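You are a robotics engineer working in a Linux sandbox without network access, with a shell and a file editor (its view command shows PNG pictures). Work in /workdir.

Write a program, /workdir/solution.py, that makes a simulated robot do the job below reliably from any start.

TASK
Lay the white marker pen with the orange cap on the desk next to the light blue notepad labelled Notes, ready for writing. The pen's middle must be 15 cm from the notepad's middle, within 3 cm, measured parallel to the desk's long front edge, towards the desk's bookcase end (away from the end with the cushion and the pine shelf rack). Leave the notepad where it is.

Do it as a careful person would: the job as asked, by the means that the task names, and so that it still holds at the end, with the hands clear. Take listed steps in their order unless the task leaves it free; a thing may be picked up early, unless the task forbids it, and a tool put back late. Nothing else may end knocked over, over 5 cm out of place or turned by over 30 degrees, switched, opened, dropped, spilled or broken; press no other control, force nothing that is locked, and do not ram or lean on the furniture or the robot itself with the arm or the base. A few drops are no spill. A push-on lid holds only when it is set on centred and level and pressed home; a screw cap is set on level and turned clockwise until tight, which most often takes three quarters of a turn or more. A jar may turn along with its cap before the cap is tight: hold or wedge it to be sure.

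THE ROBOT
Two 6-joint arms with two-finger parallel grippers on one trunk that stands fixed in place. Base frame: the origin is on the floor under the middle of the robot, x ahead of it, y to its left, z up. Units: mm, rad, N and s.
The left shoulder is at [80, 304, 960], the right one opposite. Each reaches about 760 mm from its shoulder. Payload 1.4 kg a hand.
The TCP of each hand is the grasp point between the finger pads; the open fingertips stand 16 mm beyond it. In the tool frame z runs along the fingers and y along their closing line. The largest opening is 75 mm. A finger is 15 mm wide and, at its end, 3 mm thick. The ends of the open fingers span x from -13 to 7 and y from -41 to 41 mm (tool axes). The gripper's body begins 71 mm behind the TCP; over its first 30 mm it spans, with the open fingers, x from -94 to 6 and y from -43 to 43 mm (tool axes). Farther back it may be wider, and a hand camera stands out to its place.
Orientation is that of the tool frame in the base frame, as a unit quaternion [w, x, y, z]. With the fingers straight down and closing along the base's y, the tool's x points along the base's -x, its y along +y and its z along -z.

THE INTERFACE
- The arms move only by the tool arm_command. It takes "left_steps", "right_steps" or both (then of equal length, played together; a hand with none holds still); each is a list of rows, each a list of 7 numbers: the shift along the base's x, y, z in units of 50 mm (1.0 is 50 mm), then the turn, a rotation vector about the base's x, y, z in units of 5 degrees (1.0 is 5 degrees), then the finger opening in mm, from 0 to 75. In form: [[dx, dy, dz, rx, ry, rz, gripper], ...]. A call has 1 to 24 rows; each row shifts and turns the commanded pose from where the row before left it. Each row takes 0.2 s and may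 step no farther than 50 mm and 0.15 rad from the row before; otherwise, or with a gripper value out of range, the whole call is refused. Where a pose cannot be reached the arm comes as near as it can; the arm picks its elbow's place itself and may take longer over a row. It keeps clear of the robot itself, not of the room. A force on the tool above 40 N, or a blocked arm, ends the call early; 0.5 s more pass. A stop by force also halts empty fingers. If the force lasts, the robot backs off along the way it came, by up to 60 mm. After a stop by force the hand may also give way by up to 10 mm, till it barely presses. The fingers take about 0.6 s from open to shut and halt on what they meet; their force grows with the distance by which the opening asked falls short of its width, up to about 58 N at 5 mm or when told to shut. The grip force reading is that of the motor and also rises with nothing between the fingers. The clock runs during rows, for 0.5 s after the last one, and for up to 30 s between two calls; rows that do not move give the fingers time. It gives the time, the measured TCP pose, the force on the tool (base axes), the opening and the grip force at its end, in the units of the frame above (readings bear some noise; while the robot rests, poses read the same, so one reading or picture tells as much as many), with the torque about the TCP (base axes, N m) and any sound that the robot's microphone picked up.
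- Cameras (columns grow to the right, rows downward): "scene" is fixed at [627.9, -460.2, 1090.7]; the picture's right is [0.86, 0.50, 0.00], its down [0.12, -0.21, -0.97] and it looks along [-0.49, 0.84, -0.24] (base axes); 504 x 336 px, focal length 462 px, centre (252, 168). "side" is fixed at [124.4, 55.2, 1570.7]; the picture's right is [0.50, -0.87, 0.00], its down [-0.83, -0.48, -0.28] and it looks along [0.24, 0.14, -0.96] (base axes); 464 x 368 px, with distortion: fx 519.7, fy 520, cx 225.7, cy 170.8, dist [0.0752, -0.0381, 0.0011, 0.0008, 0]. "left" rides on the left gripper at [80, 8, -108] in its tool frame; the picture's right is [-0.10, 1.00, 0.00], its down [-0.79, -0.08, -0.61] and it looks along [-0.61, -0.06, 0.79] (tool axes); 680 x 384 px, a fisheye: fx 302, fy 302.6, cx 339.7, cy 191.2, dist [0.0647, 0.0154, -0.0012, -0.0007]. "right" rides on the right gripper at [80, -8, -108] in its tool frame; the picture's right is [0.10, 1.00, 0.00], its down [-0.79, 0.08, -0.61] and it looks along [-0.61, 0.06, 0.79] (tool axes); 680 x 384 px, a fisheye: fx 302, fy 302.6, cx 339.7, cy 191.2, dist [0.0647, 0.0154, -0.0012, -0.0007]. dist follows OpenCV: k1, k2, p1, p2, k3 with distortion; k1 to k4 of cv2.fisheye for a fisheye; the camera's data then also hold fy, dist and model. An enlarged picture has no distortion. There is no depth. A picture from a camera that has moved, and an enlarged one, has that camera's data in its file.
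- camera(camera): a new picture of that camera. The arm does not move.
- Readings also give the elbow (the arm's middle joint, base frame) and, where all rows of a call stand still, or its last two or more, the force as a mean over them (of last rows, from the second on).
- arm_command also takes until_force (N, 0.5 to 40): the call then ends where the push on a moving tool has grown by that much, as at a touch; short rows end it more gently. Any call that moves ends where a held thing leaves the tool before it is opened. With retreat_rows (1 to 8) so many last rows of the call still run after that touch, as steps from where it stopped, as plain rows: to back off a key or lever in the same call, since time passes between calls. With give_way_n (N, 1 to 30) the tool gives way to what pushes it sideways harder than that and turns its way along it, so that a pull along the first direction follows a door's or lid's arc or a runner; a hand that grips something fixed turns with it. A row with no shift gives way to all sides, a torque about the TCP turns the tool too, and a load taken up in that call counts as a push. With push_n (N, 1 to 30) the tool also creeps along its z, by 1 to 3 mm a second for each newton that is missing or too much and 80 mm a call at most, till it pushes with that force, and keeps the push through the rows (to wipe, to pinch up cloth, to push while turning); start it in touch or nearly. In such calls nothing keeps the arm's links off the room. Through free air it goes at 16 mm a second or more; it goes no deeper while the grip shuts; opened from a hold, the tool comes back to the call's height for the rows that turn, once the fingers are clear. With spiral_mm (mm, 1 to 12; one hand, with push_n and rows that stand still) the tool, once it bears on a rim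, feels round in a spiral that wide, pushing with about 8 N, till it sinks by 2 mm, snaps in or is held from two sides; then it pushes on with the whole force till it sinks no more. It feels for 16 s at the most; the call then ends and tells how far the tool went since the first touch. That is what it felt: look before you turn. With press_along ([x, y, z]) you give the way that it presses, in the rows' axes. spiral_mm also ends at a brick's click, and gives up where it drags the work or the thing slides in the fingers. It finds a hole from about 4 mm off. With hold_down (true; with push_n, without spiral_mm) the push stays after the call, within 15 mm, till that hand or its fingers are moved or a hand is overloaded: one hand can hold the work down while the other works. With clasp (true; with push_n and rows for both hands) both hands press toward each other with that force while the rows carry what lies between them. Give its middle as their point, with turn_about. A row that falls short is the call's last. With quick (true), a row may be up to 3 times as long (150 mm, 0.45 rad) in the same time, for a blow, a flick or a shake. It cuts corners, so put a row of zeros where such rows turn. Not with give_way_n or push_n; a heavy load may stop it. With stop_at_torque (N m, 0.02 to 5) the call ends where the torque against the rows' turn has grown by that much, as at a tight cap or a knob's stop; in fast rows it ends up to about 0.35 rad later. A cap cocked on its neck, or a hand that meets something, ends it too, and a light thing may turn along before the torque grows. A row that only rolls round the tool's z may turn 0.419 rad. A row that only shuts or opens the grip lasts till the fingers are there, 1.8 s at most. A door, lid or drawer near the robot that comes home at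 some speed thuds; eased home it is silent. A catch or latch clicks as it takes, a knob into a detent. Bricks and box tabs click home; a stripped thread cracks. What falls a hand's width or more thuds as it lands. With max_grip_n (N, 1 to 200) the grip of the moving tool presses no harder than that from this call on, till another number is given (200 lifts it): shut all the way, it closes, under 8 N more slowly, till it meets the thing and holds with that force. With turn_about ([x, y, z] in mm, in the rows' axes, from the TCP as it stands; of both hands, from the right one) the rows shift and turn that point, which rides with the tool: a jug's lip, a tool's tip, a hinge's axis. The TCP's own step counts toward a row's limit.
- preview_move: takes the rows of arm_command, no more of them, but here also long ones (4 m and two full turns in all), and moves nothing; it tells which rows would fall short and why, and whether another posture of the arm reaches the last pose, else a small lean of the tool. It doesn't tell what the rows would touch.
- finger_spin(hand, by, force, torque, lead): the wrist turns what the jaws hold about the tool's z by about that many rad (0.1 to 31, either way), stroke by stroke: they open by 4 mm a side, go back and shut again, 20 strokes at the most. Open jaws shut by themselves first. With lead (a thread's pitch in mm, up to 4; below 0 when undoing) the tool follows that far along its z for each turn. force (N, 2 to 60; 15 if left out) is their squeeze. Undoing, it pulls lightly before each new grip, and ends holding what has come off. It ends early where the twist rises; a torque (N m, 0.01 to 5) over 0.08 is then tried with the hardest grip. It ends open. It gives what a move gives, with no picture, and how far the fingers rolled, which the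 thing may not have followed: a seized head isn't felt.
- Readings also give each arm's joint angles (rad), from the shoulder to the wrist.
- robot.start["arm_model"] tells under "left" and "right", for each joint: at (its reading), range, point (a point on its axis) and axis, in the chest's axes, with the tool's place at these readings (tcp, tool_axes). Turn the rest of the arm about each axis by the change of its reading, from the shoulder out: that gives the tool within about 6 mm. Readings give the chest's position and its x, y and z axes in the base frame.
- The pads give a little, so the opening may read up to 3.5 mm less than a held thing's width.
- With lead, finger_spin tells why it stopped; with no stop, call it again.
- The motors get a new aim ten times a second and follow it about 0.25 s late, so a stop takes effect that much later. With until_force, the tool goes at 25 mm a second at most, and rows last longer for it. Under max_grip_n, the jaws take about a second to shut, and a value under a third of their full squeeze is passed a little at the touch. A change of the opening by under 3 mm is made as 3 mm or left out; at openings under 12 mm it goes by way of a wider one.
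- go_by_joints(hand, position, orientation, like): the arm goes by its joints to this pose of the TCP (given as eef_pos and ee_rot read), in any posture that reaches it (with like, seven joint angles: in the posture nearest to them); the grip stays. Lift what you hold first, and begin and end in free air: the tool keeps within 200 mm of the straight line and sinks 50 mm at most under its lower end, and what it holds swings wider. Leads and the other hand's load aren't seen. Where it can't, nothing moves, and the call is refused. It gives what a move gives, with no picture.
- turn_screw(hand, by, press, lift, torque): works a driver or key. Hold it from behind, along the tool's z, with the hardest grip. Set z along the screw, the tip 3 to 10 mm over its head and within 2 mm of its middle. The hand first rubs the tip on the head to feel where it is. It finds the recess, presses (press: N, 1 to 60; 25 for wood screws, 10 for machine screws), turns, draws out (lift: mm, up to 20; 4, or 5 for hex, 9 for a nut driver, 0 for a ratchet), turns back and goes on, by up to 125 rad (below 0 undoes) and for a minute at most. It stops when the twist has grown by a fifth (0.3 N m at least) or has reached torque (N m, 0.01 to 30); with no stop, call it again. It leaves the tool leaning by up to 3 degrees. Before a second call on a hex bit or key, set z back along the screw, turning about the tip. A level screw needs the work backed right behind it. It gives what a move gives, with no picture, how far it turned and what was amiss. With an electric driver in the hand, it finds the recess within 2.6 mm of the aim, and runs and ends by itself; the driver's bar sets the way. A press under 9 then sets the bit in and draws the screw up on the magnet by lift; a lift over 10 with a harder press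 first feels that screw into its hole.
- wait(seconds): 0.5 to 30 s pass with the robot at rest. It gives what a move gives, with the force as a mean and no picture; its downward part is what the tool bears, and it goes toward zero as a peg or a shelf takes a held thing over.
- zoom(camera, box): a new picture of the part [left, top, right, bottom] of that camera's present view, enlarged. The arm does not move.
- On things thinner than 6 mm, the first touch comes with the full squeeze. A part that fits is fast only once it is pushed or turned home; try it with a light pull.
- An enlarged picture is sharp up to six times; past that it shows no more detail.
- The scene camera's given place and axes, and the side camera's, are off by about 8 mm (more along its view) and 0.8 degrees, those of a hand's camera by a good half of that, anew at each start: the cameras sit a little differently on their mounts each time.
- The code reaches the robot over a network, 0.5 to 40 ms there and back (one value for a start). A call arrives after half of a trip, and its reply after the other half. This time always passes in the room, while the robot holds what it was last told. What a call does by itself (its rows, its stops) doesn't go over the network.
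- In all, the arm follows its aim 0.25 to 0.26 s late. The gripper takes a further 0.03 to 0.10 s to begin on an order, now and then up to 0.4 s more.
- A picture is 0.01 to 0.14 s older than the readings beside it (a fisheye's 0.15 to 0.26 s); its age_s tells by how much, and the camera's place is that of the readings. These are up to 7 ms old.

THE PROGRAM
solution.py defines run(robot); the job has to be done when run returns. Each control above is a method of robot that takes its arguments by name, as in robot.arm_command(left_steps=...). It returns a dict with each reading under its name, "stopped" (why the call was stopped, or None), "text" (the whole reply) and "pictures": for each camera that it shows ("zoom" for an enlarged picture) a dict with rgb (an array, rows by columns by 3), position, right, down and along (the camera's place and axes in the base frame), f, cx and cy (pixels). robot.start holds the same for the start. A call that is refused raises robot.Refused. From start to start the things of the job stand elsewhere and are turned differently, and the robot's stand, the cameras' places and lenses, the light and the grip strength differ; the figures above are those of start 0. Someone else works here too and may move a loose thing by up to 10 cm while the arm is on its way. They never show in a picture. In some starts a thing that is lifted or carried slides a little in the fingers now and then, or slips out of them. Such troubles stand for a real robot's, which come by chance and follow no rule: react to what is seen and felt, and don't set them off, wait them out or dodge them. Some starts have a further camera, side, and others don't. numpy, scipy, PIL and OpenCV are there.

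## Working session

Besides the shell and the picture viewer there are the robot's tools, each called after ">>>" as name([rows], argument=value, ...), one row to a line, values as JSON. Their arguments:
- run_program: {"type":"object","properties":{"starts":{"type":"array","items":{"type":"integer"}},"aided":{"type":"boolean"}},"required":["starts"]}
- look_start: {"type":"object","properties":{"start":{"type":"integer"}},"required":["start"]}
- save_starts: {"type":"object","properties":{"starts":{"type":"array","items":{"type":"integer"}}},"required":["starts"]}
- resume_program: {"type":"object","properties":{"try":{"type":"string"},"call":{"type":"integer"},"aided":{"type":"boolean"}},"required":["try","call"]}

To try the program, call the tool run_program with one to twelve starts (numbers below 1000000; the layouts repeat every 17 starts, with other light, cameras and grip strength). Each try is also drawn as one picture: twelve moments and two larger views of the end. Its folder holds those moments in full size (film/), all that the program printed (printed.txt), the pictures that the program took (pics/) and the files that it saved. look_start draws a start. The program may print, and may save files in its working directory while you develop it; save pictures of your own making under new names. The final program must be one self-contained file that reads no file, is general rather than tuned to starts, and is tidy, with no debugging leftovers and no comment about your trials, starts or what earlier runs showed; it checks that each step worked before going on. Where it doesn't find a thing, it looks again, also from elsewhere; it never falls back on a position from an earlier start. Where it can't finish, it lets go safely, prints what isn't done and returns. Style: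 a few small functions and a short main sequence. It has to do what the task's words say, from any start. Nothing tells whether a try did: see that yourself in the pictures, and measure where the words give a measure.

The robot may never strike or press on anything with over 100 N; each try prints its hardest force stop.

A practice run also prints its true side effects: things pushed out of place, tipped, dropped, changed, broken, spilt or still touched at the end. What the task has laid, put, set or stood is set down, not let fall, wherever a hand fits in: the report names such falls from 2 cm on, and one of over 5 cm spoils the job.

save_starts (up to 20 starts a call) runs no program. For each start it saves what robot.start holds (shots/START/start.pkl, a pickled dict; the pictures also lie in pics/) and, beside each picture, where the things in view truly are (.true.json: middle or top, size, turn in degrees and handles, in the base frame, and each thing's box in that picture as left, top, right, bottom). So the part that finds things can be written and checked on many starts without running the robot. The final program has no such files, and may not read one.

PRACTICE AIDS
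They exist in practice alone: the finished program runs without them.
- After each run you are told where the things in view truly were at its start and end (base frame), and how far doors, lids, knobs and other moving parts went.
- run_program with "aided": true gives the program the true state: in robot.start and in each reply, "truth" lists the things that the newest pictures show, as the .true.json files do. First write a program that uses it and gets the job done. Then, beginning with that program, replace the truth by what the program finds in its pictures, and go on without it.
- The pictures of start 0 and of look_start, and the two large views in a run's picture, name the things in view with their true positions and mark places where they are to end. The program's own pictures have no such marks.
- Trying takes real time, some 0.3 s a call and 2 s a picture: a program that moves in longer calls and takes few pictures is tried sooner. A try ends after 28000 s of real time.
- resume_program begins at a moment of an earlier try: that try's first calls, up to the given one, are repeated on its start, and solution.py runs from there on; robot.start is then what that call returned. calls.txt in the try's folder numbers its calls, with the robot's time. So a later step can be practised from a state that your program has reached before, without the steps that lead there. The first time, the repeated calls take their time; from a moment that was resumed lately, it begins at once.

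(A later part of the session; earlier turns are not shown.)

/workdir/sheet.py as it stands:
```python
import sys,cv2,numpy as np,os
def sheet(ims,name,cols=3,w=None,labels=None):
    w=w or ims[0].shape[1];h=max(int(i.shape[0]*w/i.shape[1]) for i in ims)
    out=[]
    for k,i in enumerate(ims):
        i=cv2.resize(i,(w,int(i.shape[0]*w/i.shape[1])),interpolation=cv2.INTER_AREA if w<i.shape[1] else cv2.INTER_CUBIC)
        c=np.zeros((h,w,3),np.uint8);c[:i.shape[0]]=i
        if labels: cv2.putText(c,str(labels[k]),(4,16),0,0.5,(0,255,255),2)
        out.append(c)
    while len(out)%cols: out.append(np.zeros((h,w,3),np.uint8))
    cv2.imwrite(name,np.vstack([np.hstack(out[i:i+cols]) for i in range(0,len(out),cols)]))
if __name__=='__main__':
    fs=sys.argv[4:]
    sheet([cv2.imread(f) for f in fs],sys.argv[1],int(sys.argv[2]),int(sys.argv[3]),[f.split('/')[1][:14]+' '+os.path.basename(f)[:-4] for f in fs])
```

```bash
cd /workdir && ls && wc -l p_*.py && cat p_vision.py
```

```text
calls.py
camfit.py
cands.py
evall.py
evalp.py
evalq.py
evalv.py
kin.py
mont.py
p_aided.py
p_const.py
p_exp.py
p_main.py
p_motion.py
p_nofix.py
p_rec.py
p_vision.py
pics
runs
score.py
sheet.py
shots
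showpad.py
showv.py
solution.py
start0
summ.py
top.py
view
   50 p_aided.py
    0 p_const.py
   27 p_exp.py
  183 p_main.py
  139 p_motion.py
    4 p_nofix.py
   37 p_rec.py
  286 p_vision.py
  726 total
"""Lay the marker pen on the desk 15 cm from the notepad, towards the bookcase end."""
from collections import namedtuple
from itertools import chain, product

import cv2
import numpy as np
from scipy.optimize import least_squares
from scipy.spatial.transform import Rotation

# Lengths are in mm, angles in rad, places in the base frame.
SPACING = 150.0                           # from the pad's middle to the pen's
DESK_Z = 760.0                            # nominal; pictures and touch correct it
PAD_HALF, PAD_THICK = np.array([102.5, 55.0]), 8.0
PEN_THICK, BARREL_THICK = 16.0, 14.0
CAP_LENGTH, CAP_OFFSET = 40.0, 50.0       # the offset is from the pen's middle to the cap's
CAP_HUE = 0.34                            # 0 is red, 1 is yellow

CELL = 1.5                                # mm per pixel of the plan view
GRID = np.stack(np.meshgrid(np.arange(120, 1000, CELL), np.arange(-550, 550, CELL)), -1)
HAND_OUTLINE = np.array([[215, 115], [470, 115], [610, 280], [600, 384], [80, 384], [70, 280]])     # pixels
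CAMERA_PLACE, SIGHT_LINE = np.array([80.0, 0, -108]), np.array([-0.545, 0, 0.839])                  # tool frame
HOLD_POINT = np.array([0, 0, 10.0])       # where the pen's axis passes between the fingertips, tool frame

ATTEMPTS = 7
SAME_PLACE = 40.0                         # two looks at a thing that has not moved agree within this
GRIP_FORCE, PICK_OPENING = 30.0, 48.0
HOVER, LOW, CARRY = 100.0, 38.0, 26.0     # the hand's lift for a first look, for a last look, and with the pen

Thing = namedtuple("Thing", "middle heading")         # a pen heads to its cap, the pad away from the desk's front
Grasp = namedtuple("Grasp", "arm turn tilt back")     # the hand's heading, lean and hold, relative to the pen


class Trouble(Exception):
    """A step did not work."""


def unit(angle):
    return np.stack([np.cos(angle), np.sin(angle)], -1)


def left_of(heading):
    return unit(heading + np.pi / 2)


def bearing(vector):
    return np.arctan2(vector[1], vector[0])


def distance(a, b):
    return np.linalg.norm(a.middle - b.middle)


def at_height(xy, z):
    return np.concatenate([xy, np.full(np.shape(xy)[:-1] + (1,), z)], -1)


# ---------------------------------------------------------------- seeing

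class View:
    """A picture and its camera, read as a map of the desk top."""

    def __init__(self, picture, pivot=None):
        self.picture = picture
        self.origin = np.array(picture["position"], float)
        self.axes = np.array([picture[k] for k in ("right", "down", "along")], float)
        self.pivot = self.origin if pivot is None else pivot
        self.levelled = False
        self.white = np.percentile(picture["rgb"].min(2), 90)

    def pixels(self, points):
        p, local = self.picture, (points - self.origin) @ self.axes.T
        off_axis = np.hypot(local[..., 0], local[..., 1]) + 1e-9
        angle = np.minimum(np.arctan2(off_axis, local[..., 2]), 1.5)
        if p.get("model") == "fisheye":
            radius = angle * np.polyval([*p["dist"][::-1], 1], angle ** 2)
        else:
            radius = np.tan(angle)
        return local[..., :2] * (p["f"] * radius / off_axis)[..., None] + [p["cx"], p["cy"]]

    def covers(self, point):
        pixel = self.pixels(point)
        return np.all((pixel > 30) & (pixel < np.array(self.picture["rgb"].shape[1::-1]) - 30))

    def spot(self, pixel, z):
        """Roughly where the ray through a pixel meets a level plane; far out if it does not."""
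        p = self.picture
        xy = (pixel - [p["cx"], p["cy"]]) / p["f"]
        radius = np.linalg.norm(xy)
        ahead = radius / np.tan(radius / (1 + 0.06 * radius ** 2)) if p.get("model") == "fisheye" else 1
        ray = np.array([*xy, ahead]) @ self.axes
        return self.origin + ray * (self.origin[2] - z) / max(-ray[2], 0.1)

    def sample(self, xy, z, image=None):
        """The colours at a grid of places on a level plane; black outside the picture."""
        image = self.picture["rgb"] if image is None else image
        where = self.pixels(at_height(xy, z)).astype(np.float32)
        return cv2.remap(image, where, None, cv2.INTER_LINEAR).astype(np.float32)

    def corrected(self, error):
        """The camera's place, and the turn of its rays, for an error (tilt x, tilt y, height)."""
        turn = Rotation.from_rotvec([error[0], error[1], 0])
        return self.pivot + turn.apply(self.origin - self.pivot) + [0, 0, error[2]], turn

    def level(self, error):
        self.origin, turn = self.corrected(error)
        self.axes, self.levelled = turn.apply(self.axes), True


def blobs(mask, least, most):
    """The mask's patches with a pixel count in this range, largest first."""
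    _, labels, stats, _ = cv2.connectedComponentsWithStats(mask.astype(np.uint8))
    area = stats[:, cv2.CC_STAT_AREA]
    return [labels == i for i in np.argsort(-area) if i and least < area[i] < most]


def grown(mask, by):
    return cv2.dilate(mask.astype(np.uint8), np.ones((2 * by + 1, 2 * by + 1))) > 0


def opened(mask, by):
    return grown(~grown(~mask, by), by)


def fit_pad(view, outline, start):
    """Fit the pad's box to its outline, together with the camera's error in tilt and height."""
    rays = at_height(outline, DESK_Z + PAD_THICK) - view.origin

    def in_pad_axes(x, z):
        origin, turn = view.corrected(x[3:])
        d = turn.apply(rays)
        offset = origin[:2] + d[:, :2] * ((z - origin[2]) / d[:, 2:]) - x[:2]
        return offset @ unit(np.array([x[2], x[2] + np.pi / 2])).T

    def misfit(x):
        return np.min([(abs(in_pad_axes(x, z)) - PAD_HALF).max(1) for z in (DESK_Z, DESK_Z + PAD_THICK)], 0)

    fit = least_squares(lambda x: np.r_[0.6 * np.arcsinh(misfit(x) / 2), x[3:] / [0.05, 0.05, 7]],
                        [*start, 0, 0, 0], x_scale=[1, 1, 0.01, 0.01, 0.01, 1], max_nfev=40)
    close = abs(misfit(fit.x)) < 3
    local = in_pad_axes(fit.x, DESK_Z + PAD_THICK)[close]
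    sides = sum(np.sum(sign * local[:, i] > PAD_HALF[i] - 4) * CELL > 30 for i in (0, 1) for sign in (-1, 1))
    return fit.cost, fit.x, sides if close.mean() > 0.8 else 0


def find_pad(view):
    """The notepad and how many of its sides show. With three or four the view is levelled by it."""
    plan = view.sample(GRID, DESK_Z + PAD_THICK)
    red, green, blue = np.moveaxis(plan, -1, 0)
    light_blue = (blue - red > np.maximum(0.33 * blue, 22)) & (green - red > 0.5 * (blue - red)) & (blue > green - 5)
    for blob in blobs(opened(light_blue, 2), 4000 / CELL ** 2, 45000 / CELL ** 2):
        level = np.median(blue[blob])
        if level < 0.55 * view.white:
            continue
        robot_grey = (plan.max(2) < 0.45 * level) & (blue - red < 22) & (red - blue < 18)
        hidden = grown(opened(robot_grey, 3), 5)
        contour = max(cv2.findContours(blob.astype(np.uint8), cv2.RETR_EXTERNAL, cv2.CHAIN_APPROX_NONE)[0], key=len)
        rim = cv2.polylines(np.zeros(blob.shape, np.uint8), [cv2.convexHull(contour)], True, 1, 6) > 0
        cols, rows = contour[:, 0].T
        outline = GRID[rows, cols][(rim & ~hidden)[rows, cols]]
        middle, _, degrees = cv2.minAreaRect(GRID[rows, cols].astype(np.float32))
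        if len(outline) < 60:
            continue
        _, x, sides = min((fit_pad(view, outline, [*middle, np.radians(degrees + a)]) for a in (0, 90)),
                          key=lambda fit: fit[0])
        if sides >= 3:
            view.level(x[3:])
        if sides:
            return Thing(x[:2], x[2]), sides
    return None, 0


def barrel_heading(view, cap, desk_level):
    """The heading of the pale bar that ends in this cap, and how clearly it shows."""
    headings = np.radians(np.arange(0, 360, 1.5))
    back, across = np.arange(26, 116, 3.0), np.arange(-15, 15.1, 1.0)
    strips = (cap[:2] - unit(headings)[:, None, None] * back[:, None, None]
              + left_of(headings)[:, None, None] * across[:, None])
    rgb = view.sample(strips.reshape(-1, len(across), 2), cap[2]).reshape(*strips.shape[:3], 3)
    pale = ((rgb.min(3) > 0.45 * desk_level) & (rgb.min(3) > 0.6 * rgb.max(3))).all(2)
    grey = np.log(rgb.mean(3) + 1)
    slopes = grey[..., 2:] - grey[..., :-2]
    scores = [abs(np.median(s[ok], 0)).sum() * ok.mean() ** 0.5 if ok.sum() >= 12 else 0
              for s, ok in zip(slopes, pale)]
    scores = np.convolve(np.r_[scores[-2:], scores, scores[:2]], [1, 2, 3, 2, 1], "valid") / 9
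    return headings[np.argmax(scores)], scores.max()


def cap_patch(view, cap, heading):
    """The pixel count and centre of what the barrel leaves in sight of a cap at this place."""
    def outline(start, end, thick):
        section = [(y * a, z * b) for y, z in ((0.5, 0.3), (0.3, 0.5)) for a, b in product((-thick, thick), repeat=2)]
        corners = Rotation.from_euler("z", heading).apply([(x, y, z) for x in (start, end) for y, z in section])
        return cv2.convexHull((view.pixels(cap + corners) - origin).astype(np.float32))

    def moments(polygon):
        return np.array([cv2.moments(polygon)[k] for k in ("m00", "m10", "m01")])

    origin = view.pixels(cap)
    whole = outline(-CAP_LENGTH / 2, CAP_LENGTH / 2, PEN_THICK)
    seen = moments(whole)
    if (cap - view.origin)[:2] @ unit(heading) > CAP_LENGTH / 2:
        overlap, covered = cv2.intersectConvexConvex(whole, outline(-CAP_LENGTH, -CAP_LENGTH / 2, BARREL_THICK))
        seen -= moments(covered) if overlap > 0 else 0
    area = max(seen[0], 1e-3)
    return area, origin + seen[1:] / area


def fit_cap(view, area, centre, heading):
    """The cap's middle, from its patch's place and size and the desk's height; and how badly these agree."""
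    start = view.spot(centre, DESK_Z + PEN_THICK / 2)
    doubt = 2.0 if view.levelled else 6 + 0.03 * np.linalg.norm(start - view.origin)

    def misfit(cap):
        model_area, model_centre = cap_patch(view, cap, heading)
        return [*(model_centre - centre), np.log(model_area / area) / (0.05 + 1.5 / area ** 0.5),
                (cap[2] - DESK_Z - PEN_THICK / 2) / doubt]

    fit = least_squares(lambda step: misfit(start + 100 * (step - 1)), np.ones(3), diff_step=1e-3, max_nfev=30)
    return start + 100 * (fit.x - 1), np.linalg.norm(fit.fun)


def white_balanced(view):
    rgb = view.picture["rgb"].astype(np.float32)
    desk = (rgb.min(2) > 0.5 * view.white) & (rgb.min(2) > 0.7 * rgb.max(2)) & (rgb.max(2) < 250)
    cast = np.median(rgb[desk] / rgb[desk].mean(1, keepdims=True), 0) if desk.any() else 1
    return rgb / cast


def find_pen(view, known=None):
    """The marker: a patch of the cap's hue and size on the pale desk, with a barrel behind it.

    A pen known from a moment ago keeps its heading, and at its old place a poorer match will do."""
    rgb = white_balanced(view)
    red, green, blue = np.moveaxis(rgb, -1, 0)
    warmth = red - blue
    hue = (green - blue) / np.maximum(warmth, 1)
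    orange = (warmth > 0.42 * red) & (warmth > 35) & (hue > 0.12) & (hue < 0.6)
    pale = (rgb.min(2) > 0.25 * view.white) & (rgb.min(2) > 0.65 * rgb.max(2))
    best, least_doubt = None, 6.0
    for blob in blobs(orange, 25, 8000):
        around = grown(blob, 7) & ~grown(blob, 3)
        doubt = ((np.median(hue[blob]) - CAP_HUE) / 0.04) ** 2 + ((1 - pale[around].mean()) / 0.15) ** 2
        if doubt > 3 * least_doubt:
            continue
        patch = grown(blob, 3) & (warmth > (np.median(warmth[blob]) + np.median(warmth[around])) / 2)
        centre = np.argwhere(patch).mean(0)[::-1]
        heading = known.heading if known else bearing(view.spot(centre, DESK_Z) - view.origin)
        cap, misfit = fit_cap(view, patch.sum(), centre, heading)
        if not known:
            for _ in range(2):
                heading, contrast = barrel_heading(view, cap, np.median(rgb.min(2)[around]))
                cap, misfit = fit_cap(view, patch.sum(), centre, heading)
            doubt += (max(0, 0.8 - contrast) / 0.15) ** 2
        pen = Thing(cap[:2] - unit(heading) * CAP_OFFSET, heading)
        doubt = (doubt + misfit ** 2) / (3 if known and distance(pen, known) < SAME_PLACE else 1)
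        if doubt < least_doubt:
            best, least_doubt = pen, doubt
    return best


def find_inward(view, pad):
    """The heading square to the desk's front edge, away from the robot.

    That edge is the long straight border, pale on its far side, between the robot and the pad."""
    clear = np.zeros(view.picture["rgb"].shape[:2], np.uint8)
    clear[6:-6, 6:-6] = 255
    if view.picture.get("model") == "fisheye":
        cv2.fillPoly(clear, [HAND_OUTLINE], 0)
    plan = cv2.GaussianBlur(view.sample(GRID, DESK_Z).min(2), (0, 0), 1.5)
    gx, gy = cv2.Sobel(plan, cv2.CV_32F, 1, 0), cv2.Sobel(plan, cv2.CV_32F, 0, 1)
    border = cv2.Canny(gx.astype(np.int16), gy.astype(np.int16), 0.1 * view.white, 0.2 * view.white, L2gradient=True) > 0
    border &= view.sample(GRID, DESK_Z, clear) > 254
    border &= cv2.dilate(plan, np.ones((15, 15))) > 0.55 * view.white
    points, rising = GRID[border], np.arctan2(gy, gx)[border]
    best = np.zeros(len(points), bool)
    for heading in np.radians(np.arange(-90, 90, 1.0)):
        depth, pad_depth = points @ unit(heading), pad.middle @ unit(heading)
        fits = (np.cos(rising - heading) > 0.97) & (depth > max(50, pad_depth - 450)) & (depth < pad_depth - 30)
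        if fits.any():
            counts = np.convolve(np.bincount((depth[fits] / 2).astype(int)), np.ones(3), "same")
            line = fits & (abs(depth - 2 * counts.argmax() - 1) < 3)
            best = max(best, line, key=np.sum)
    if best.sum() < 2 or np.ptp(points[best], axis=0).max() < 150 or best.sum() * CELL < 150:
        return None
    dx, dy = cv2.fitLine(points[best].astype(np.float32), cv2.DIST_HUBER, 0, 0.01, 0.01)[:2, 0]
    return float(np.arctan(-dx / dy))
```

```bash
cd /workdir && cat p_motion.py p_main.py p_rec.py p_nofix.py
```

```text
# ---------------------------------------------------------------- moving

def tool_rotation(heading, tilt):
    """Fingers down, closing across the heading and leaning towards it by tilt."""
    return Rotation.from_euler("yz", [np.pi - tilt, heading])


class Arm:
    def __init__(self, robot, side, readings):
        self.robot, self.side, self.readings = robot, side, readings
        self.model = {k: np.array(v) for k, v in robot.start["arm_model"][side].items()}
        self.chest = np.array(robot.start["chest position"])
        self.shoulder = self.chest + self.model["point"][0]
        self.opening, self.aim = 75.0, (self.position, self.rotation)

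    position = property(lambda self: np.array(self.readings[self.side + "_eef_pos"]))
    rotation = property(lambda self: Rotation.from_quat(np.roll(self.readings[self.side + "_ee_rot"], -1)))
    hold_point = property(lambda self: self.position + self.rotation.apply(HOLD_POINT))
    holds_pen = property(lambda self: self.opening == 0 and 9 < self.readings[self.side + "_finger_gap"] < 23)

    def forward(self, joints):
        """The tool's place and axes at these joint angles, and their Jacobian."""
        turn, shift, points, axes = np.eye(3), self.chest, [], []
        steps = Rotation.from_rotvec(self.model["axis"] * (joints - self.model["at"])[:, None]).as_matrix()
        for point, axis, step in zip(self.model["point"], self.model["axis"], steps):
            points.append(turn @ point + shift)
            axes.append(turn @ axis)
            turn, shift = turn @ step, turn @ (point - step @ point) + shift
        tcp = turn @ self.model["tcp"] + shift
        return tcp, turn @ self.model["tool_axes"].T, np.c_[np.cross(axes, tcp - points), 200 * np.array(axes)].T

    def reaches(self, position, rotation, spare=10.0):
        """Whether the arm gets to this pose with some reach and joint travel to spare."""
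        outward = position - self.shoulder
        position = position + spare * outward / np.linalg.norm(outward)
        low, high = self.model["range"].T
        joints, margin = self.model["at"], np.minimum(0.05, (high - low) / 2)
        for _ in range(25):
            tcp, axes, jacobian = self.forward(joints)
            miss = np.r_[position - tcp, 200 * (rotation * Rotation.from_matrix(axes).inv()).as_rotvec()]
            if np.linalg.norm(miss) < 1:
                return True
            change = np.linalg.solve(jacobian.T @ jacobian + 50 * np.eye(7), jacobian.T @ miss)
            joints = np.clip(joints + change / max(1, abs(change).max() / 0.4), low + margin, high - margin)
        return False

    def shift(self, shift, turn=(0, 0, 0), stride=35.0):
        """Move the aim straight by shift (mm) and turn (rotation vector)."""
        count = int(min(24, 1 + max(np.linalg.norm(shift) / stride, np.linalg.norm(turn) / 0.11)))
        row = [*np.divide(shift, 50 * count), *np.degrees(turn) / (5 * count), self.opening]
        try:
            reply = self.robot.arm_command(**{self.side + "_steps": [[float(v) for v in row]] * count},
                                           max_grip_n=GRIP_FORCE)
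        except self.robot.Refused as refusal:
            raise Trouble(f"a move of the {self.side} arm was refused ({refusal})") from refusal
        self.readings.update(reply)
        self.aim = self.aim[0] + shift, Rotation.from_rotvec(turn) * self.aim[1]
        if reply["stopped"] or "out of reach" in reply["text"]:
            self.aim = self.position, self.rotation
        return reply["stopped"]

    def move(self, position, rotation, within=12.0, stride=35.0):
        """Go to a pose, and make up for what the soft joints leave undone."""
        start = self.aim
        for _ in range(3):
            stopped = self.shift(position - start[0], (rotation * start[1].inv()).as_rotvec(), stride)
            if stopped:
                raise Trouble(f"the {self.side} arm was {stopped}")
            start, miss = (self.position, self.rotation), np.linalg.norm(position - self.position)
            if miss < within and (rotation * self.rotation.inv()).magnitude() < 0.06:
                return
        if miss > within + 12:
            raise Trouble(f"the {self.side} arm fell {miss:.0f} mm short")

    def set_fingers(self, opening):
        self.opening = opening
        self.shift((0, 0, 0))

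    def touch_down(self, height):
        """Sink in short steps until the tool stalls on something near this height, then ease off."""
        self.shift((0, 0, min(0, height + 4 - self.aim[0][2])), stride=8)
        stalls = 0
        while stalls < 3 and not (stalls and self.readings[self.side + "_wrist_force"][2] > 4.5):
            before = self.position[2]
            if before < height - 30:
                raise Trouble("the desk was not felt")
            self.shift((0, 0, -5))
            stalls = stalls + 1 if before - self.position[2] < 1.2 else 0
        self.shift((0, 0, max(0, self.position[2] - 4 - self.aim[0][2])))

    def rise(self, height):
        """Go up to this height, drawing in a little once clear, as an arm at full stretch must."""
        if self.position[2] < DESK_Z + 45:
            self.shift((0, 0, DESK_Z + 60 - self.aim[0][2]), stride=15)
        if self.position[2] < height - 15:
            inward = (self.shoulder - self.position)[:2]
            self.shift([*(20 * inward / np.linalg.norm(inward)), height - self.aim[0][2]])

    def let_go(self):
        """Set down whatever the fingers hold, open them and rise."""
        if self.holds_pen:
            self.touch_down(DESK_Z + 10)
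        if self.opening == 0:
            self.set_fingers(PICK_OPENING)
        self.rise(DESK_Z + 110)

    def park(self):
        place = np.array([300, 1.1 * self.shoulder[1], DESK_Z + 220])
        if np.linalg.norm(place - self.position) > 25:
            self.rise(DESK_Z + 110)
            self.move(place, tool_rotation(0, 0), within=20)

    def view(self):
        self.readings.update(self.robot.wait(seconds=0.5))
        return View(self.robot.camera(camera=self.side)["pictures"][self.side], self.position)


def take_turn(arms, arm):
    """Clear the way for this arm."""
    for other in arms:
        if other is not arm:
            other.park()
    arm.rise(DESK_Z + 110)


def look_at(arms, target, heading):
    """A picture of this spot along this heading, from as steeply above as either hand gets; else None."""
    nearest_first = sorted(arms, key=lambda arm: abs(arm.shoulder[1] - target[1]))
    for tilt, arm in product(np.radians([0, 8, 16, 24, 32]), nearest_first):
        rotation = tool_rotation(heading, tilt)
        position = at_height(target, DESK_Z) - rotation.apply(CAMERA_PLACE + 400 * SIGHT_LINE)
        if position[0] > 250 and arm.reaches(position, rotation):
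            take_turn(arms, arm)
            arm.opening = 75.0
            arm.move(position, rotation, within=20)
            return arm.view()
    return None


# ---------------------------------------------------------------- finding

def search_views(robot, arms):
    """Pictures from every camera as it stands, then from a sweep of the hands over the room ahead."""
    for name in sorted(robot.start["pictures"], reverse=True):
        yield View(robot.camera(camera=name)["pictures"][name])
    for reach, degrees in product((600, 720), (-15, 10, -35, 35)):
        view = look_at(arms, reach * unit(np.radians(degrees)), np.radians(degrees) / 2)
        if view:
            yield view


def rough_pads(robot, arms):
    for view in search_views(robot, arms):
        pad, _ = find_pad(view)
        if pad:
            inward = find_inward(view, pad)
            yield Thing(pad.middle, bearing(pad.middle) if inward is None else inward)


def survey(robot, arms, last_pad):
    """The pad, headed square to the desk's front edge, and the pen if the same picture shows it."""
    for pad in chain([last_pad] if last_pad else [], rough_pads(robot, arms)):
        measured = None
        for aside in (85, 135, 35):
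            view = look_at(arms, pad.middle + aside * left_of(pad.heading), pad.heading)
            seen, sides = find_pad(view) if view else (None, 0)
            inward = find_inward(view, seen or pad) if view else None
            pad = Thing((seen or pad).middle, pad.heading if inward is None else inward)
            if sides >= 3 and inward is not None:
                measured, pen = pad, find_pen(view)
                if pen:
                    return measured, pen
        if measured:
            return measured, None
    raise Trouble("the notepad and the desk's front edge were not found")


def search_pen(robot, arms, inward):
    """The pen as seen from close by, wherever any camera spots it."""
    for view in search_views(robot, arms):
        rough = find_pen(view)
        if rough:
            closer = look_at(arms, rough.middle, inward)
            return closer and find_pen(closer) or rough
    raise Trouble("the pen was not found")


# ---------------------------------------------------------------- handling

def hand_pose(grasp, pen, lift=0.0):
    """The TCP pose that holds the pen this far above its place. High up, it draws back to see all of the pen."""
    heading = pen.heading + grasp.turn
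    hold = pen.middle - grasp.back * np.sign(np.cos(grasp.turn)) * unit(pen.heading)
    hold = hold - max(0, lift - LOW) * (0.25 + np.tan(grasp.tilt)) * unit(heading)
    rotation = tool_rotation(heading, grasp.tilt)
    return at_height(hold, DESK_Z + BARREL_THICK / 2 + lift) - rotation.apply(HOLD_POINT), rotation


def plan_carry(arms, pen, goal):
    """The most upright, most central grasp that takes the pen to the goal, and the share of the way it gets."""
    def serves(grasp, place):
        return all(grasp.arm.reaches(*hand_pose(grasp, place, lift)) for lift in (0, LOW, HOVER))

    options = product(arms, np.radians([0, -20, 20, 180, 160, 200]), np.radians(np.arange(0, 51, 5)), (0, 20, 35, 48, 56))
    grasps = sorted((Grasp(*option) for option in options),
                    key=lambda g: 50 * (g.tilt + g.tilt ** 3) + 0.5 * g.back + 8 * max(0, g.back - 48) + 90 * abs(np.sin(g.turn)))
    picks = []
    for grasp in grasps:
        if serves(grasp, pen):
            picks.append(grasp)
            if serves(grasp._replace(turn=0), goal):
                return grasp, 1.0
    for share, grasp in product((0.8, 0.6, 0.4), picks):
        if serves(grasp._replace(turn=0), part_way(pen, goal, share)):
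            return grasp, share
    raise Trouble("the pen or its place is out of reach")


def part_way(pen, goal, share):
    return Thing(pen.middle + share * (goal.middle - pen.middle), goal.heading)


def sight(arm, pen):
    """The pen as the hand's camera shows it now; unchanged if its cap lies outside the picture."""
    view = arm.view()
    cap = at_height(pen.middle + CAP_OFFSET * unit(pen.heading), DESK_Z)
    return find_pen(view, pen) if view.covers(cap) else pen


def close_in(arms, pen, goal):
    """Bring an open hand just over the pen, steering by its camera. Gives the plan and the pen as last seen."""
    grasp, _ = plan_carry(arms, pen, goal)
    arm = grasp.arm
    take_turn(arms, arm)
    arm.opening = PICK_OPENING
    arm.move(*hand_pose(grasp, pen, HOVER))
    from_above = find_pen(arm.view())
    if not from_above or distance(from_above, pen) > 150:
        raise Trouble("the pen was not under the hand")
    grasp, share = plan_carry([arm], from_above, goal)
    arm.move(*hand_pose(grasp, from_above, LOW), within=8)
    pen = sight(arm, from_above)
    if not pen or distance(pen, from_above) > SAME_PLACE:
        raise Trouble("the pen was no longer in its place")
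    arm.shift((hand_pose(grasp, pen)[0] - arm.position) * [1, 1, 0])
    return grasp, share, pen


def pick_up(grasp, pen):
    """Sink round the pen, grip it and lift it a little. Gives the grasp as it came out and the desk's felt offset."""
    arm, height = grasp.arm, hand_pose(grasp, pen)[0][2]
    arm.touch_down(height)
    if distance(sight(arm, pen) or pen, pen) > SAME_PLACE:
        raise Trouble("the pen was no longer between the fingers")
    back = (pen.middle - arm.hold_point[:2]) @ unit(pen.heading) * np.sign(np.cos(grasp.turn))
    felt = arm.position[2] - height
    arm.set_fingers(0)
    if not arm.holds_pen:
        raise Trouble("the fingers did not get the pen")
    arm.move(arm.position + [0, 0, CARRY], arm.aim[1], within=14, stride=10)
    if not arm.holds_pen:
        raise Trouble("the pen slipped out")
    return grasp._replace(turn=0, back=back), felt


def lay_down(grasp, felt, place, pad):
    """Carry the pen low over the desk to its place, following the pad if that has moved, and release it there."""
    arm = grasp.arm
    arm.move(*hand_pose(grasp, place, CARRY + felt), within=7, stride=20)
    seen, sides = find_pad(arm.view())
    if sides >= 3 and SAME_PLACE < distance(seen, pad) < 150:
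        shifted = Thing(place.middle + seen.middle - pad.middle, place.heading)
        if arm.reaches(*hand_pose(grasp, shifted)):
            arm.move(*hand_pose(grasp, shifted, CARRY + felt), within=7, stride=20)
    if not arm.holds_pen:
        raise Trouble("the pen slipped out")
    arm.touch_down(hand_pose(grasp, place, felt)[0][2])
    arm.set_fingers(PICK_OPENING)
    arm.rise(DESK_Z + 110)


def move_pen(arms, pen, goal, pad):
    grasp, share, near_pen = close_in(arms, pen, goal)
    if distance(near_pen, pen) < 50:          # the hand's own offset, which also holds for a goal close by
        goal = Thing(goal.middle + (near_pen.middle - pen.middle) * max(0, 1 - distance(pen, goal) / 400), goal.heading)
    lay_down(*pick_up(grasp, near_pen), part_way(near_pen, goal, share), pad)


# ---------------------------------------------------------------- the job

def clear_hands(arms, park=False):
    for arm in arms:
        try:
            arm.let_go()
            if park:
                arm.park()
        except Trouble as trouble:
            print(f"The {arm.side} hand may not be clear: {trouble}.")


def run(robot):
    readings = dict(robot.start)
    arms = [Arm(robot, side, readings) for side in ("left", "right")]
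    pad, undone = None, None
    for attempt in range(ATTEMPTS + 1):
        try:
            pad, pen = survey(robot, arms, pad)
            goal = Thing(pad.middle + SPACING * left_of(pad.heading), pad.heading)     # the bookcase end is the left one
            if pen and distance(pen, goal) < (15 if attempt < 3 else 24):
                undone = None
                break
            undone = f"it lies {distance(pen, goal):.0f} mm off" if pen else "it was not seen there"
            if attempt < ATTEMPTS:
                move_pen(arms, pen or search_pen(robot, arms, pad.heading), goal, pad)
        except Trouble as trouble:
            undone = str(trouble)
            print(f"Looking again: {trouble}.")
            clear_hands(arms)
    clear_hands(arms, park=True)
    print(f"Not done: the pen is not in its place beside the notepad; {undone}." if undone else "The pen lies beside the notepad.")


class _Rec:
    def __init__(self, robot):
        self._r, self.start, self.Refused, self.log = robot, robot.start, robot.Refused, []
    def __getattr__(self, name):
        def call(**k):
            import inspect
            r = getattr(self._r, name)(**k)
            tag = '>'.join(f.function for f in inspect.stack(0)[1:7][::-1] if f.function not in ('run', '_run', '<module>', 'w', 'run_code'))
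            self.log.append((tag, name, k, r))
            return r
        return call
def _fmt(x):
    if isinstance(x, Thing): return f"({x.middle[0]:.0f},{x.middle[1]:.0f},{np.degrees(x.heading):.0f})"
    if isinstance(x, Grasp): return f"[{x.arm.side} {np.degrees(x.turn):.0f} {np.degrees(x.tilt):.0f} {x.back:.0f}]"
    if isinstance(x, tuple): return ' '.join(_fmt(y) for y in x)
    if isinstance(x, float): return f"{x:.2f}"
    return str(x)
_run = run
def run(robot):
    import pickle, contextlib
    rec = _Rec(robot)
    def trace(name):
        f = globals()[name]
        def w(*a):
            r = f(*a)
            T = {t['name']: t for _, _, _, x in rec.log[-3:] for t in x.get('truth', [])}
            print(len(rec.log), name, _fmt(r), *([k[0] + str(T[k]['centre']) + str(T[k]['yaw'] + 90) for k in ('marker', 'jotter') if k in T] if name in ('survey', 'sight', 'search_pen') else []))
            return r
        globals()[name] = w
    for n in ('survey', 'search_pen', 'sight', 'plan_carry', 'pick_up', 'find_pad', 'find_pen'): trace(n)
    try:
        with open('out.txt', 'w') as f, contextlib.redirect_stdout(f):
            _run(rec)
    finally:
        pickle.dump((rec.start, rec.log), open('log.pkl', 'wb'))
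_run2 = run
def run(robot):
    robot.start["pictures"] = {}
    _run2(robot)
```

```bash
cd /workdir && cat evalq.py showpad.py evalv.py evalp.py score.py; ls runs
```

```text
from cands import *
import collections
np.set_printoptions(suppress=True,precision=0,linewidth=220,legacy='1.25')
def views():
    for d in sorted(glob.glob('runs/*/log.pkl')):
        if d<'runs/006': continue
        for i,tag,c,v,T,rd in frames(d[:-8]):
            k='overview' if 'overview' in tag or 'survey>look_at' in tag else 'carried' if 'carried' in tag or 'lay_down' in tag else None
            if k and 'jotter' in T: yield k,f'{d[5:-8]} {i+1}',v,T
R=collections.defaultdict(list)
for k,name,v,T in views():
    yaw=T['marker']['yaw']*0+(0 if abs(T['jotter']['yaw']+90)<20 else 45);Rm=unit(np.radians([yaw,yaw+90]))
    pt=np.array(T['jotter']['centre'][:2]);mt=np.array(T['marker']['centre'][:2])
    pad,n=find_pad(v);o=f'{name} n{n}'
    if pad: o+=f' {Rm@(pad.middle-pt)}'
    if k=='overview' and pad:
        pen=find_pen(v);inw=find_inward(v,pad)
        o+=f' e{np.degrees(inw)-yaw:.1f}' if inw is not None else ' NOEDGE'
        if pen and inw is not None: o+=f" REL {unit(np.array([inw,inw+np.pi/2]))@(pen.middle-pad.middle)-Rm@(mt-pt)}"
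    R[k].append(' '.join(o.split()))
for k in R:
    print(k)
    for i in range(0,len(R[k]),2): print('  ',' | '.join(x.ljust(62) for x in R[k][i:i+2]))
from evall import *
import p_vision
from sheet import sheet
ims=[];lab=[]
orig=p_vision.fit_pad
got={}
def spy(view,outline,start):
    got['o']=outline;r=orig(view,outline,start);return r
p_vision.fit_pad=spy
for a in sys.argv[1:]:
    d,ids=a.split(':');ids=[int(x)-1 for x in ids.split(',')]
    for i,tag,c,v,T,rd in frames('runs/'+d):
        if i in ids:
            plan=v.sample(GRID,768).astype(np.uint8)[...,::-1].copy();pad,n=find_pad(v)
            o=((got['o']-GRID[0,0])/CELL).round().astype(int);plan[o[:,1],o[:,0]]=(0,0,255)
            m=((np.array(T['jotter']['centre'][:2])-GRID[0,0])/CELL).astype(int)
            ims.append(np.ascontiguousarray(plan[m[1]-110:m[1]+110,m[0]-110:m[0]+110]));lab.append(f'{d} {i+1} n{n} w{v.white:.0f}')
sheet(ims,'view/a.png',4,440,lab)
from cands import *
import time
np.set_printoptions(suppress=True,precision=0,linewidth=220,legacy='1.25')
out={}
for name,v,T in allviews():
    if 'start' in name: break
    s,c=name.split()
    yaw=0 if int(s)%17==10 else 45
    pt=np.array(T['jotter']['centre'][:2]) if 'jotter' in T else np.zeros(2)
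    pad,n=find_pad(v);pen=find_pen(v);inw=find_inward(v,pad) if pad else None
    o=f' |{c[:2]}'
    if pad: o+=f' P{n}{pad.middle-pt}'+(f'{np.degrees(inw)-yaw:.0f}' if inw is not None else '')
    if pen: o+=f" m{np.linalg.norm(pen.middle-T['marker']['centre'][:2]):.0f}/{wrap(np.degrees(pen.heading)-yaw):.0f}"
    out[s]=out.get(s,'')+o
for s,o in out.items(): print(s,' '.join(o.split()))
from cands import *
import p_vision
n=0;errs=[];rows=[]
for name,v,T in allviews():
    if 'marker' not in T or name[:3] in('004','005') or 'lay_down' in name: continue
    m=np.array(T['marker']['centre']);h=np.radians(T['marker']['yaw']+90)
    if m[2]>775: continue
    close=any(x in name for x in('hover','low','bottom','sight','close_in'));kn=any(x in name for x in('low','bottom','sight'))
    over='overview' in name or 'look_at' in name
    if over: find_pad(v)
    pen=find_pen(v,Thing(m[:2],h) if kn else None)
    if pen is None:
        if close or over: print('MISS',name)
        continue
    n+=1;d=np.linalg.norm(pen.middle-m[:2]);a=wrap(np.degrees(pen.heading-h))
    if abs(a)>11 or d>(32 if close or over else 70): print('BAD',name,round(d),round(a))
print(n)
import sys,pickle,numpy as np
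from p_vision import unit
for d in sys.argv[1:]:
    st,log=pickle.load(open(d+'/log.pkl','rb'));T={}
    for _,_,_,r in log:
        for t in r.get('truth',[]): T[t['name']]=t
    out=open(d+'/out.txt').read().strip().split('\n')
    o=f"{d[5:]:16} calls {len(log)} picks {sum('pick_up' in l for l in out)}"
    if 'jotter' in T:
        h=np.radians(T['white desk wing']['yaw']+90);e=unit(np.array([h,h+np.pi/2]))@(np.array(T['marker']['centre'][:2])-T['jotter']['centre'][:2])-[0,150]
        o+=f' err {e.round()}'
    print(o,[l for l in out if not l[0].isdigit()])
002_start7
003_start0
004_start5
004_start7
005_start7
006_start1
006_start10
006_start3
006_start4
006_start7
006_start8
008_start12
008_start2
008_start8
008_start9
009_start11
009_start15
009_start3
009_start4
009_start5
009_start7
010_start21
010_start25
010_start27
010_start32
```

```bash
cd /workdir && cat cands.py evall.py showv.py && python showv.py 010_start21:4,73 010_start32:4,20 && python evalq.py > /tmp/evalq_before.txt; cat /tmp/evalq_before.txt
```

```text
import json,glob,os
from evall import *
def allviews():
    for d in sorted(glob.glob('shots/*'),key=lambda s:int(s[6:])):
        st=pickle.load(open(d+'/start.pkl','rb'));T={}
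        for f in glob.glob(d+'/pics/*.true.json'):
            for t in json.load(open(f))['things']: T[t['name']]=t
        for c,p in st['pictures'].items():
            yield d[6:]+' '+c,View(p,np.array(st[c+'_eef_pos']) if c in('left','right') else None),T
    for d in sorted(glob.glob('runs/*/log.pkl')):
        if len(pickle.load(open(d,'rb'))[1][0])!=4: continue
        for i,tag,c,v,T,rd in frames(d[:-8]):
            if 'carried' not in tag: yield f'{d[5:-8]} {i+1} {tag[-22:]}',v,T
if __name__=='__main__':
  rows=[]
  for name,v,T in allviews():
    if 'marker' not in T: continue
    m=np.array(T['marker']['centre']);h=np.radians(T['marker']['yaw']+90)
    p=v.pixels(m+np.r_[unit(h)*50,0]);find_pen(v)
    for c in v.c:
        ok=np.linalg.norm(v.pixels(c[0])-p)<35
        rows.append((ok,name,c))
  pickle.dump(rows,open('/tmp/rows.pkl','wb'))
  for ok in (1,0):
    print('TRUE' if ok else 'FALSE')
    for o,n,c in rows:
        if o==ok and (ok or c[3]<5): print(f'{n:28}',*c)
import pickle,glob,sys,numpy as np
from p_vision import *
np.set_printoptions(suppress=True,precision=0,linewidth=220,legacy='1.25')
def wrap(a,p=360): return (a+p/2)%p-p/2
def frames(d):
    st,log=pickle.load(open(d+'/log.pkl','rb'));rd=dict(st);T={}
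    for _,_,_,r in log:
        for t in r.get('truth',[]): T.setdefault(t['name'],t)
    for i,(tag,n,k,r) in enumerate(log):
        for t in r.get('truth',[]): T[t['name']]=t
        if n=='camera':
            c=k['camera'];yield i,tag,c,View(r['pictures'][c],np.array(rd[c+'_eef_pos']) if c in('left','right') else None),dict(T),dict(rd)
        elif n!='preview_move': rd.update(r)
if __name__=='__main__':
  for d in sys.argv[2:]:
    for i,tag,c,v,T,rd in frames(d):
        if not any(x in tag for x in sys.argv[1].split(',')) or 'jotter' not in T: continue
        yaw=T['white desk wing']['yaw']+90;Rm=unit(np.radians([yaw,yaw+90]))
        pt=np.array(T['jotter']['centre'][:2]);mt=np.array(T['marker']['centre'][:2])
        pad,n=find_pad(v) if not any(x in tag for x in ('hover','low','bottom')) else (None,0);pen=find_pen(v);inw=find_inward(v,pad) if pad else None
        o=f'{d[5:]:12}{i:3} {tag[-8:]:8} {c[0]}'
        o+=f' pad{n} {Rm@(pad.middle-pt)} {wrap(np.degrees(pad.heading)-yaw,180):.1f} e{np.r_[np.degrees(v.err[:2]),v.err[2]]}' if pad else ' nopad'
        if inw is not None: o+=f' | edge {np.degrees(inw)-yaw:.1f} n{len(v.e)}'
        if pen: o+=f" | pen {Rm@(pen.middle-mt)} {wrap(np.degrees(pen.heading)-T['marker']['yaw']-90):.0f}"
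        o+=' '+' '.join(' '.join(f'{y:.4g}' for y in x[1:]).join('()') for x in v.c)
        if pen and inw is not None: o+=f" REL {unit(np.array([inw,inw+np.pi/2]))@(pen.middle-pad.middle)-Rm@(mt-pt)}"
        print(o)
from evall import *
from sheet import sheet
ims=[];lab=[]
for a in sys.argv[1:]:
    d,ids=a.split(':');ids=[int(x)-1 for x in ids.split(',')]
    for i,tag,c,v,T,rd in frames('runs/'+d):
        if i in ids: ims.append(np.ascontiguousarray(v.picture['rgb'][...,::-1]));lab.append(f'{d} {i+1} {c}')
sheet(ims,'view/a.png',3,660,lab)
overview
   006_start1 9 n4 [9. 4.] e1.8 REL [-1. -0.]                     | 006_start1 20 n4 [8. 1.] e1.6 REL [ 0. -1.]                   
   006_start1 52 n4 [8. 1.] e1.7 REL [-2. -1.]                    | 006_start10 9 n4 [ 6. 16.] e4.2 REL [-2. -2.]                 
   006_start10 21 n4 [ 6. 15.] e4.0 REL [-2. -3.]                 | 006_start10 52 n4 [ 7. 15.] e3.9 REL [-1. -7.]                
   006_start3 9 n4 [ -2. -16.] e-3.7 REL [2. 2.]                  | 006_start3 43 n4 [ -4. -17.] e-4.2 REL [0. 1.]                
   006_start4 9 n3 [15. 4.] e3.1 REL [0. 3.]                      | 006_start4 41 n4 [7. 4.] e3.2 REL [2. 1.]                     
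   006_start7 9 n4 [-8. -4.] e-1.8 REL [2. 1.]                    | 006_start7 48 n4 [-10. -6.] e-2.0 REL [1. 1.]                 
   008_start12 6 n4 [ 5. -6.] e-0.9 REL [0. 1.]                   | 008_start12 37 n4 [ 4. -3.] e-1.0 REL [1. 0.]                 
   008_start2 5 n4 [ 5. -6.] e-0.9                                | 008_start2 8 n3 [10. -4.] e-1.1 REL [13. 2.]                  
   008_start2 11 n4 [ 7. -5.] e-0.8                               | 008_start2 25 n4 [ 5. -6.] e-0.1 REL [ 5. -1.]                
   008_start2 58 n4 [ 4. -6.] e-0.9 REL [0. 1.]                   | 008_start8 5 n4 [11. 1.] e0.4 REL [-1. -1.]                   
   008_start8 38 n4 [13. 4.] e0.7 REL [-1. -0.]                   | 008_start8 50 n4 [13. 6.] e0.6 REL [-0. 0.]                   
   008_start8 88 n4 [12. 0.] e0.4 REL [-2. -0.]                   | 008_start8 91 n3 [13. 0.] e0.8 REL [-3. 1.]                   
   008_start8 94 n4 [13. 3.] e0.3                                 | 008_start8 98 n4 [12. 5.] e0.6 REL [ 0. -0.]                  
   008_start9 5 n4 [ 0. -6.] e-3.9 REL [0. 3.]                    | 008_start9 38 n4 [-1. -5.] e-3.5 REL [1. 2.]                  
   009_start11 5 n4 [-22. -8.] e-3.7 REL [0. 3.]                  | 009_start11 36 n4 [ 4. -5.] e-3.1 REL [ 0. -0.]               
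   009_start15 5 n4 [-10. -20.] e-4.2 REL [-0. -5.]               | 009_start15 15 n4 [ -9. -22.] e-3.9 REL [-1. -1.]             
   009_start15 48 n3 [-11. -21.] e-3.9 REL [-3. -3.]              | 009_start15 67 n3 [ -9. -21.] e-3.7 REL [-3. -3.]             
   009_start15 100 n3 [-22. -20.] e-3.9 REL [-1. -4.]             | 009_start3 5 n4 [ -6. -16.] e-4.0 REL [-1. 0.]                
   009_start3 39 n4 [ -7. -16.] e-4.0 REL [-1. 1.]                | 009_start4 5 n4 [11. 4.] e3.0 REL [ 3. -3.]                   
   009_start4 38 n4 [9. 6.] e2.0 REL [1. 0.]                      | 009_start5 5 n4 [ 1. -1.] e-1.7 REL [-3. -5.]                 
   009_start5 37 n4 [ 4. -4.] e-1.6 REL [-0. 1.]                  | 009_start7 5 n4 [-11. -7.] e-1.9 REL [0. 0.]                  
   009_start7 40 n4 [-11. -8.] e-1.9 REL [-0. 1.]                 | 010_start21 20 n0                                             
   010_start21 23 n2 [30. -6.] e3.5 REL [0. 7.]                   | 010_start21 29 n4 [ 17. -10.] e1.0                            
   010_start21 32 n2 [24. -3.] e3.9 REL [ 4. -4.]                 | 010_start21 73 n0                                             
   010_start21 76 n0                                              | 010_start21 95 n0                                             
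   010_start21 98 n0                                              | 010_start21 104 n4 [ 18. -12.] e1.1 REL [-5. 14.]             
   010_start25 8 n4 [ -0. -14.] e-0.6                             | 010_start25 12 n3 [13. 3.] e1.0 REL [-2. 5.]                  
   010_start25 24 n4 [11. 5.] e0.9 REL [-2. 0.]                   | 010_start25 58 n4 [12. 5.] e0.9 REL [-0. 0.]                  
   010_start27 7 n4 [ 7. 22.] e4.3 REL [-1. -1.]                  | 010_start27 38 n4 [ 8. 21.] e3.9 REL [0. 1.]                  
   010_start27 70 n4 [ 7. 22.] e4.3 REL [-0. -0.]                 | 010_start32 20 n3 [ 30. -16.] e-2.2 REL [ 4. -6.]             
   010_start32 52 n3 [ 21. -19.] e-2.8 REL [-5. 3.]              
carried
   006_start1 40 n3 [15. 5.]                                      | 006_start10 39 n3 [14. 10.]                                   
   006_start3 30 n4 [-5. -6.]                                     | 006_start4 27 n3 [13. -2.]                                    
   006_start7 34 n3 [-9. -4.]                                     | 008_start12 25 n3 [9. 7.]                                     
   008_start2 45 n3 [11. -4.]                                     | 008_start8 24 n3 [ 4. -7.]                                    
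   008_start8 74 n3 [30. -1.]                                     | 008_start9 25 n3 [-8. -5.]                                    
   009_start11 24 n3 [-15. 3.]                                    | 009_start15 36 n3 [-7. -4.]                                   
   009_start15 87 n3 [-3. -0.]                                    | 009_start3 26 n3 [-5. -5.]                                    
   009_start4 24 n3 [15. -2.]                                     | 009_start5 24 n3 [5. 5.]                                      
   009_start7 29 n3 [-10. -4.]                                    | 010_start21 59 n2 [30. -2.]                                   
   010_start25 44 n3 [ 6. -7.]                                    | 010_start27 25 n3 [17. 10.]                                   
   010_start27 58 n3 [15. 10.]                                    | 010_start32 40 n3 [2. 2.]                                     
```

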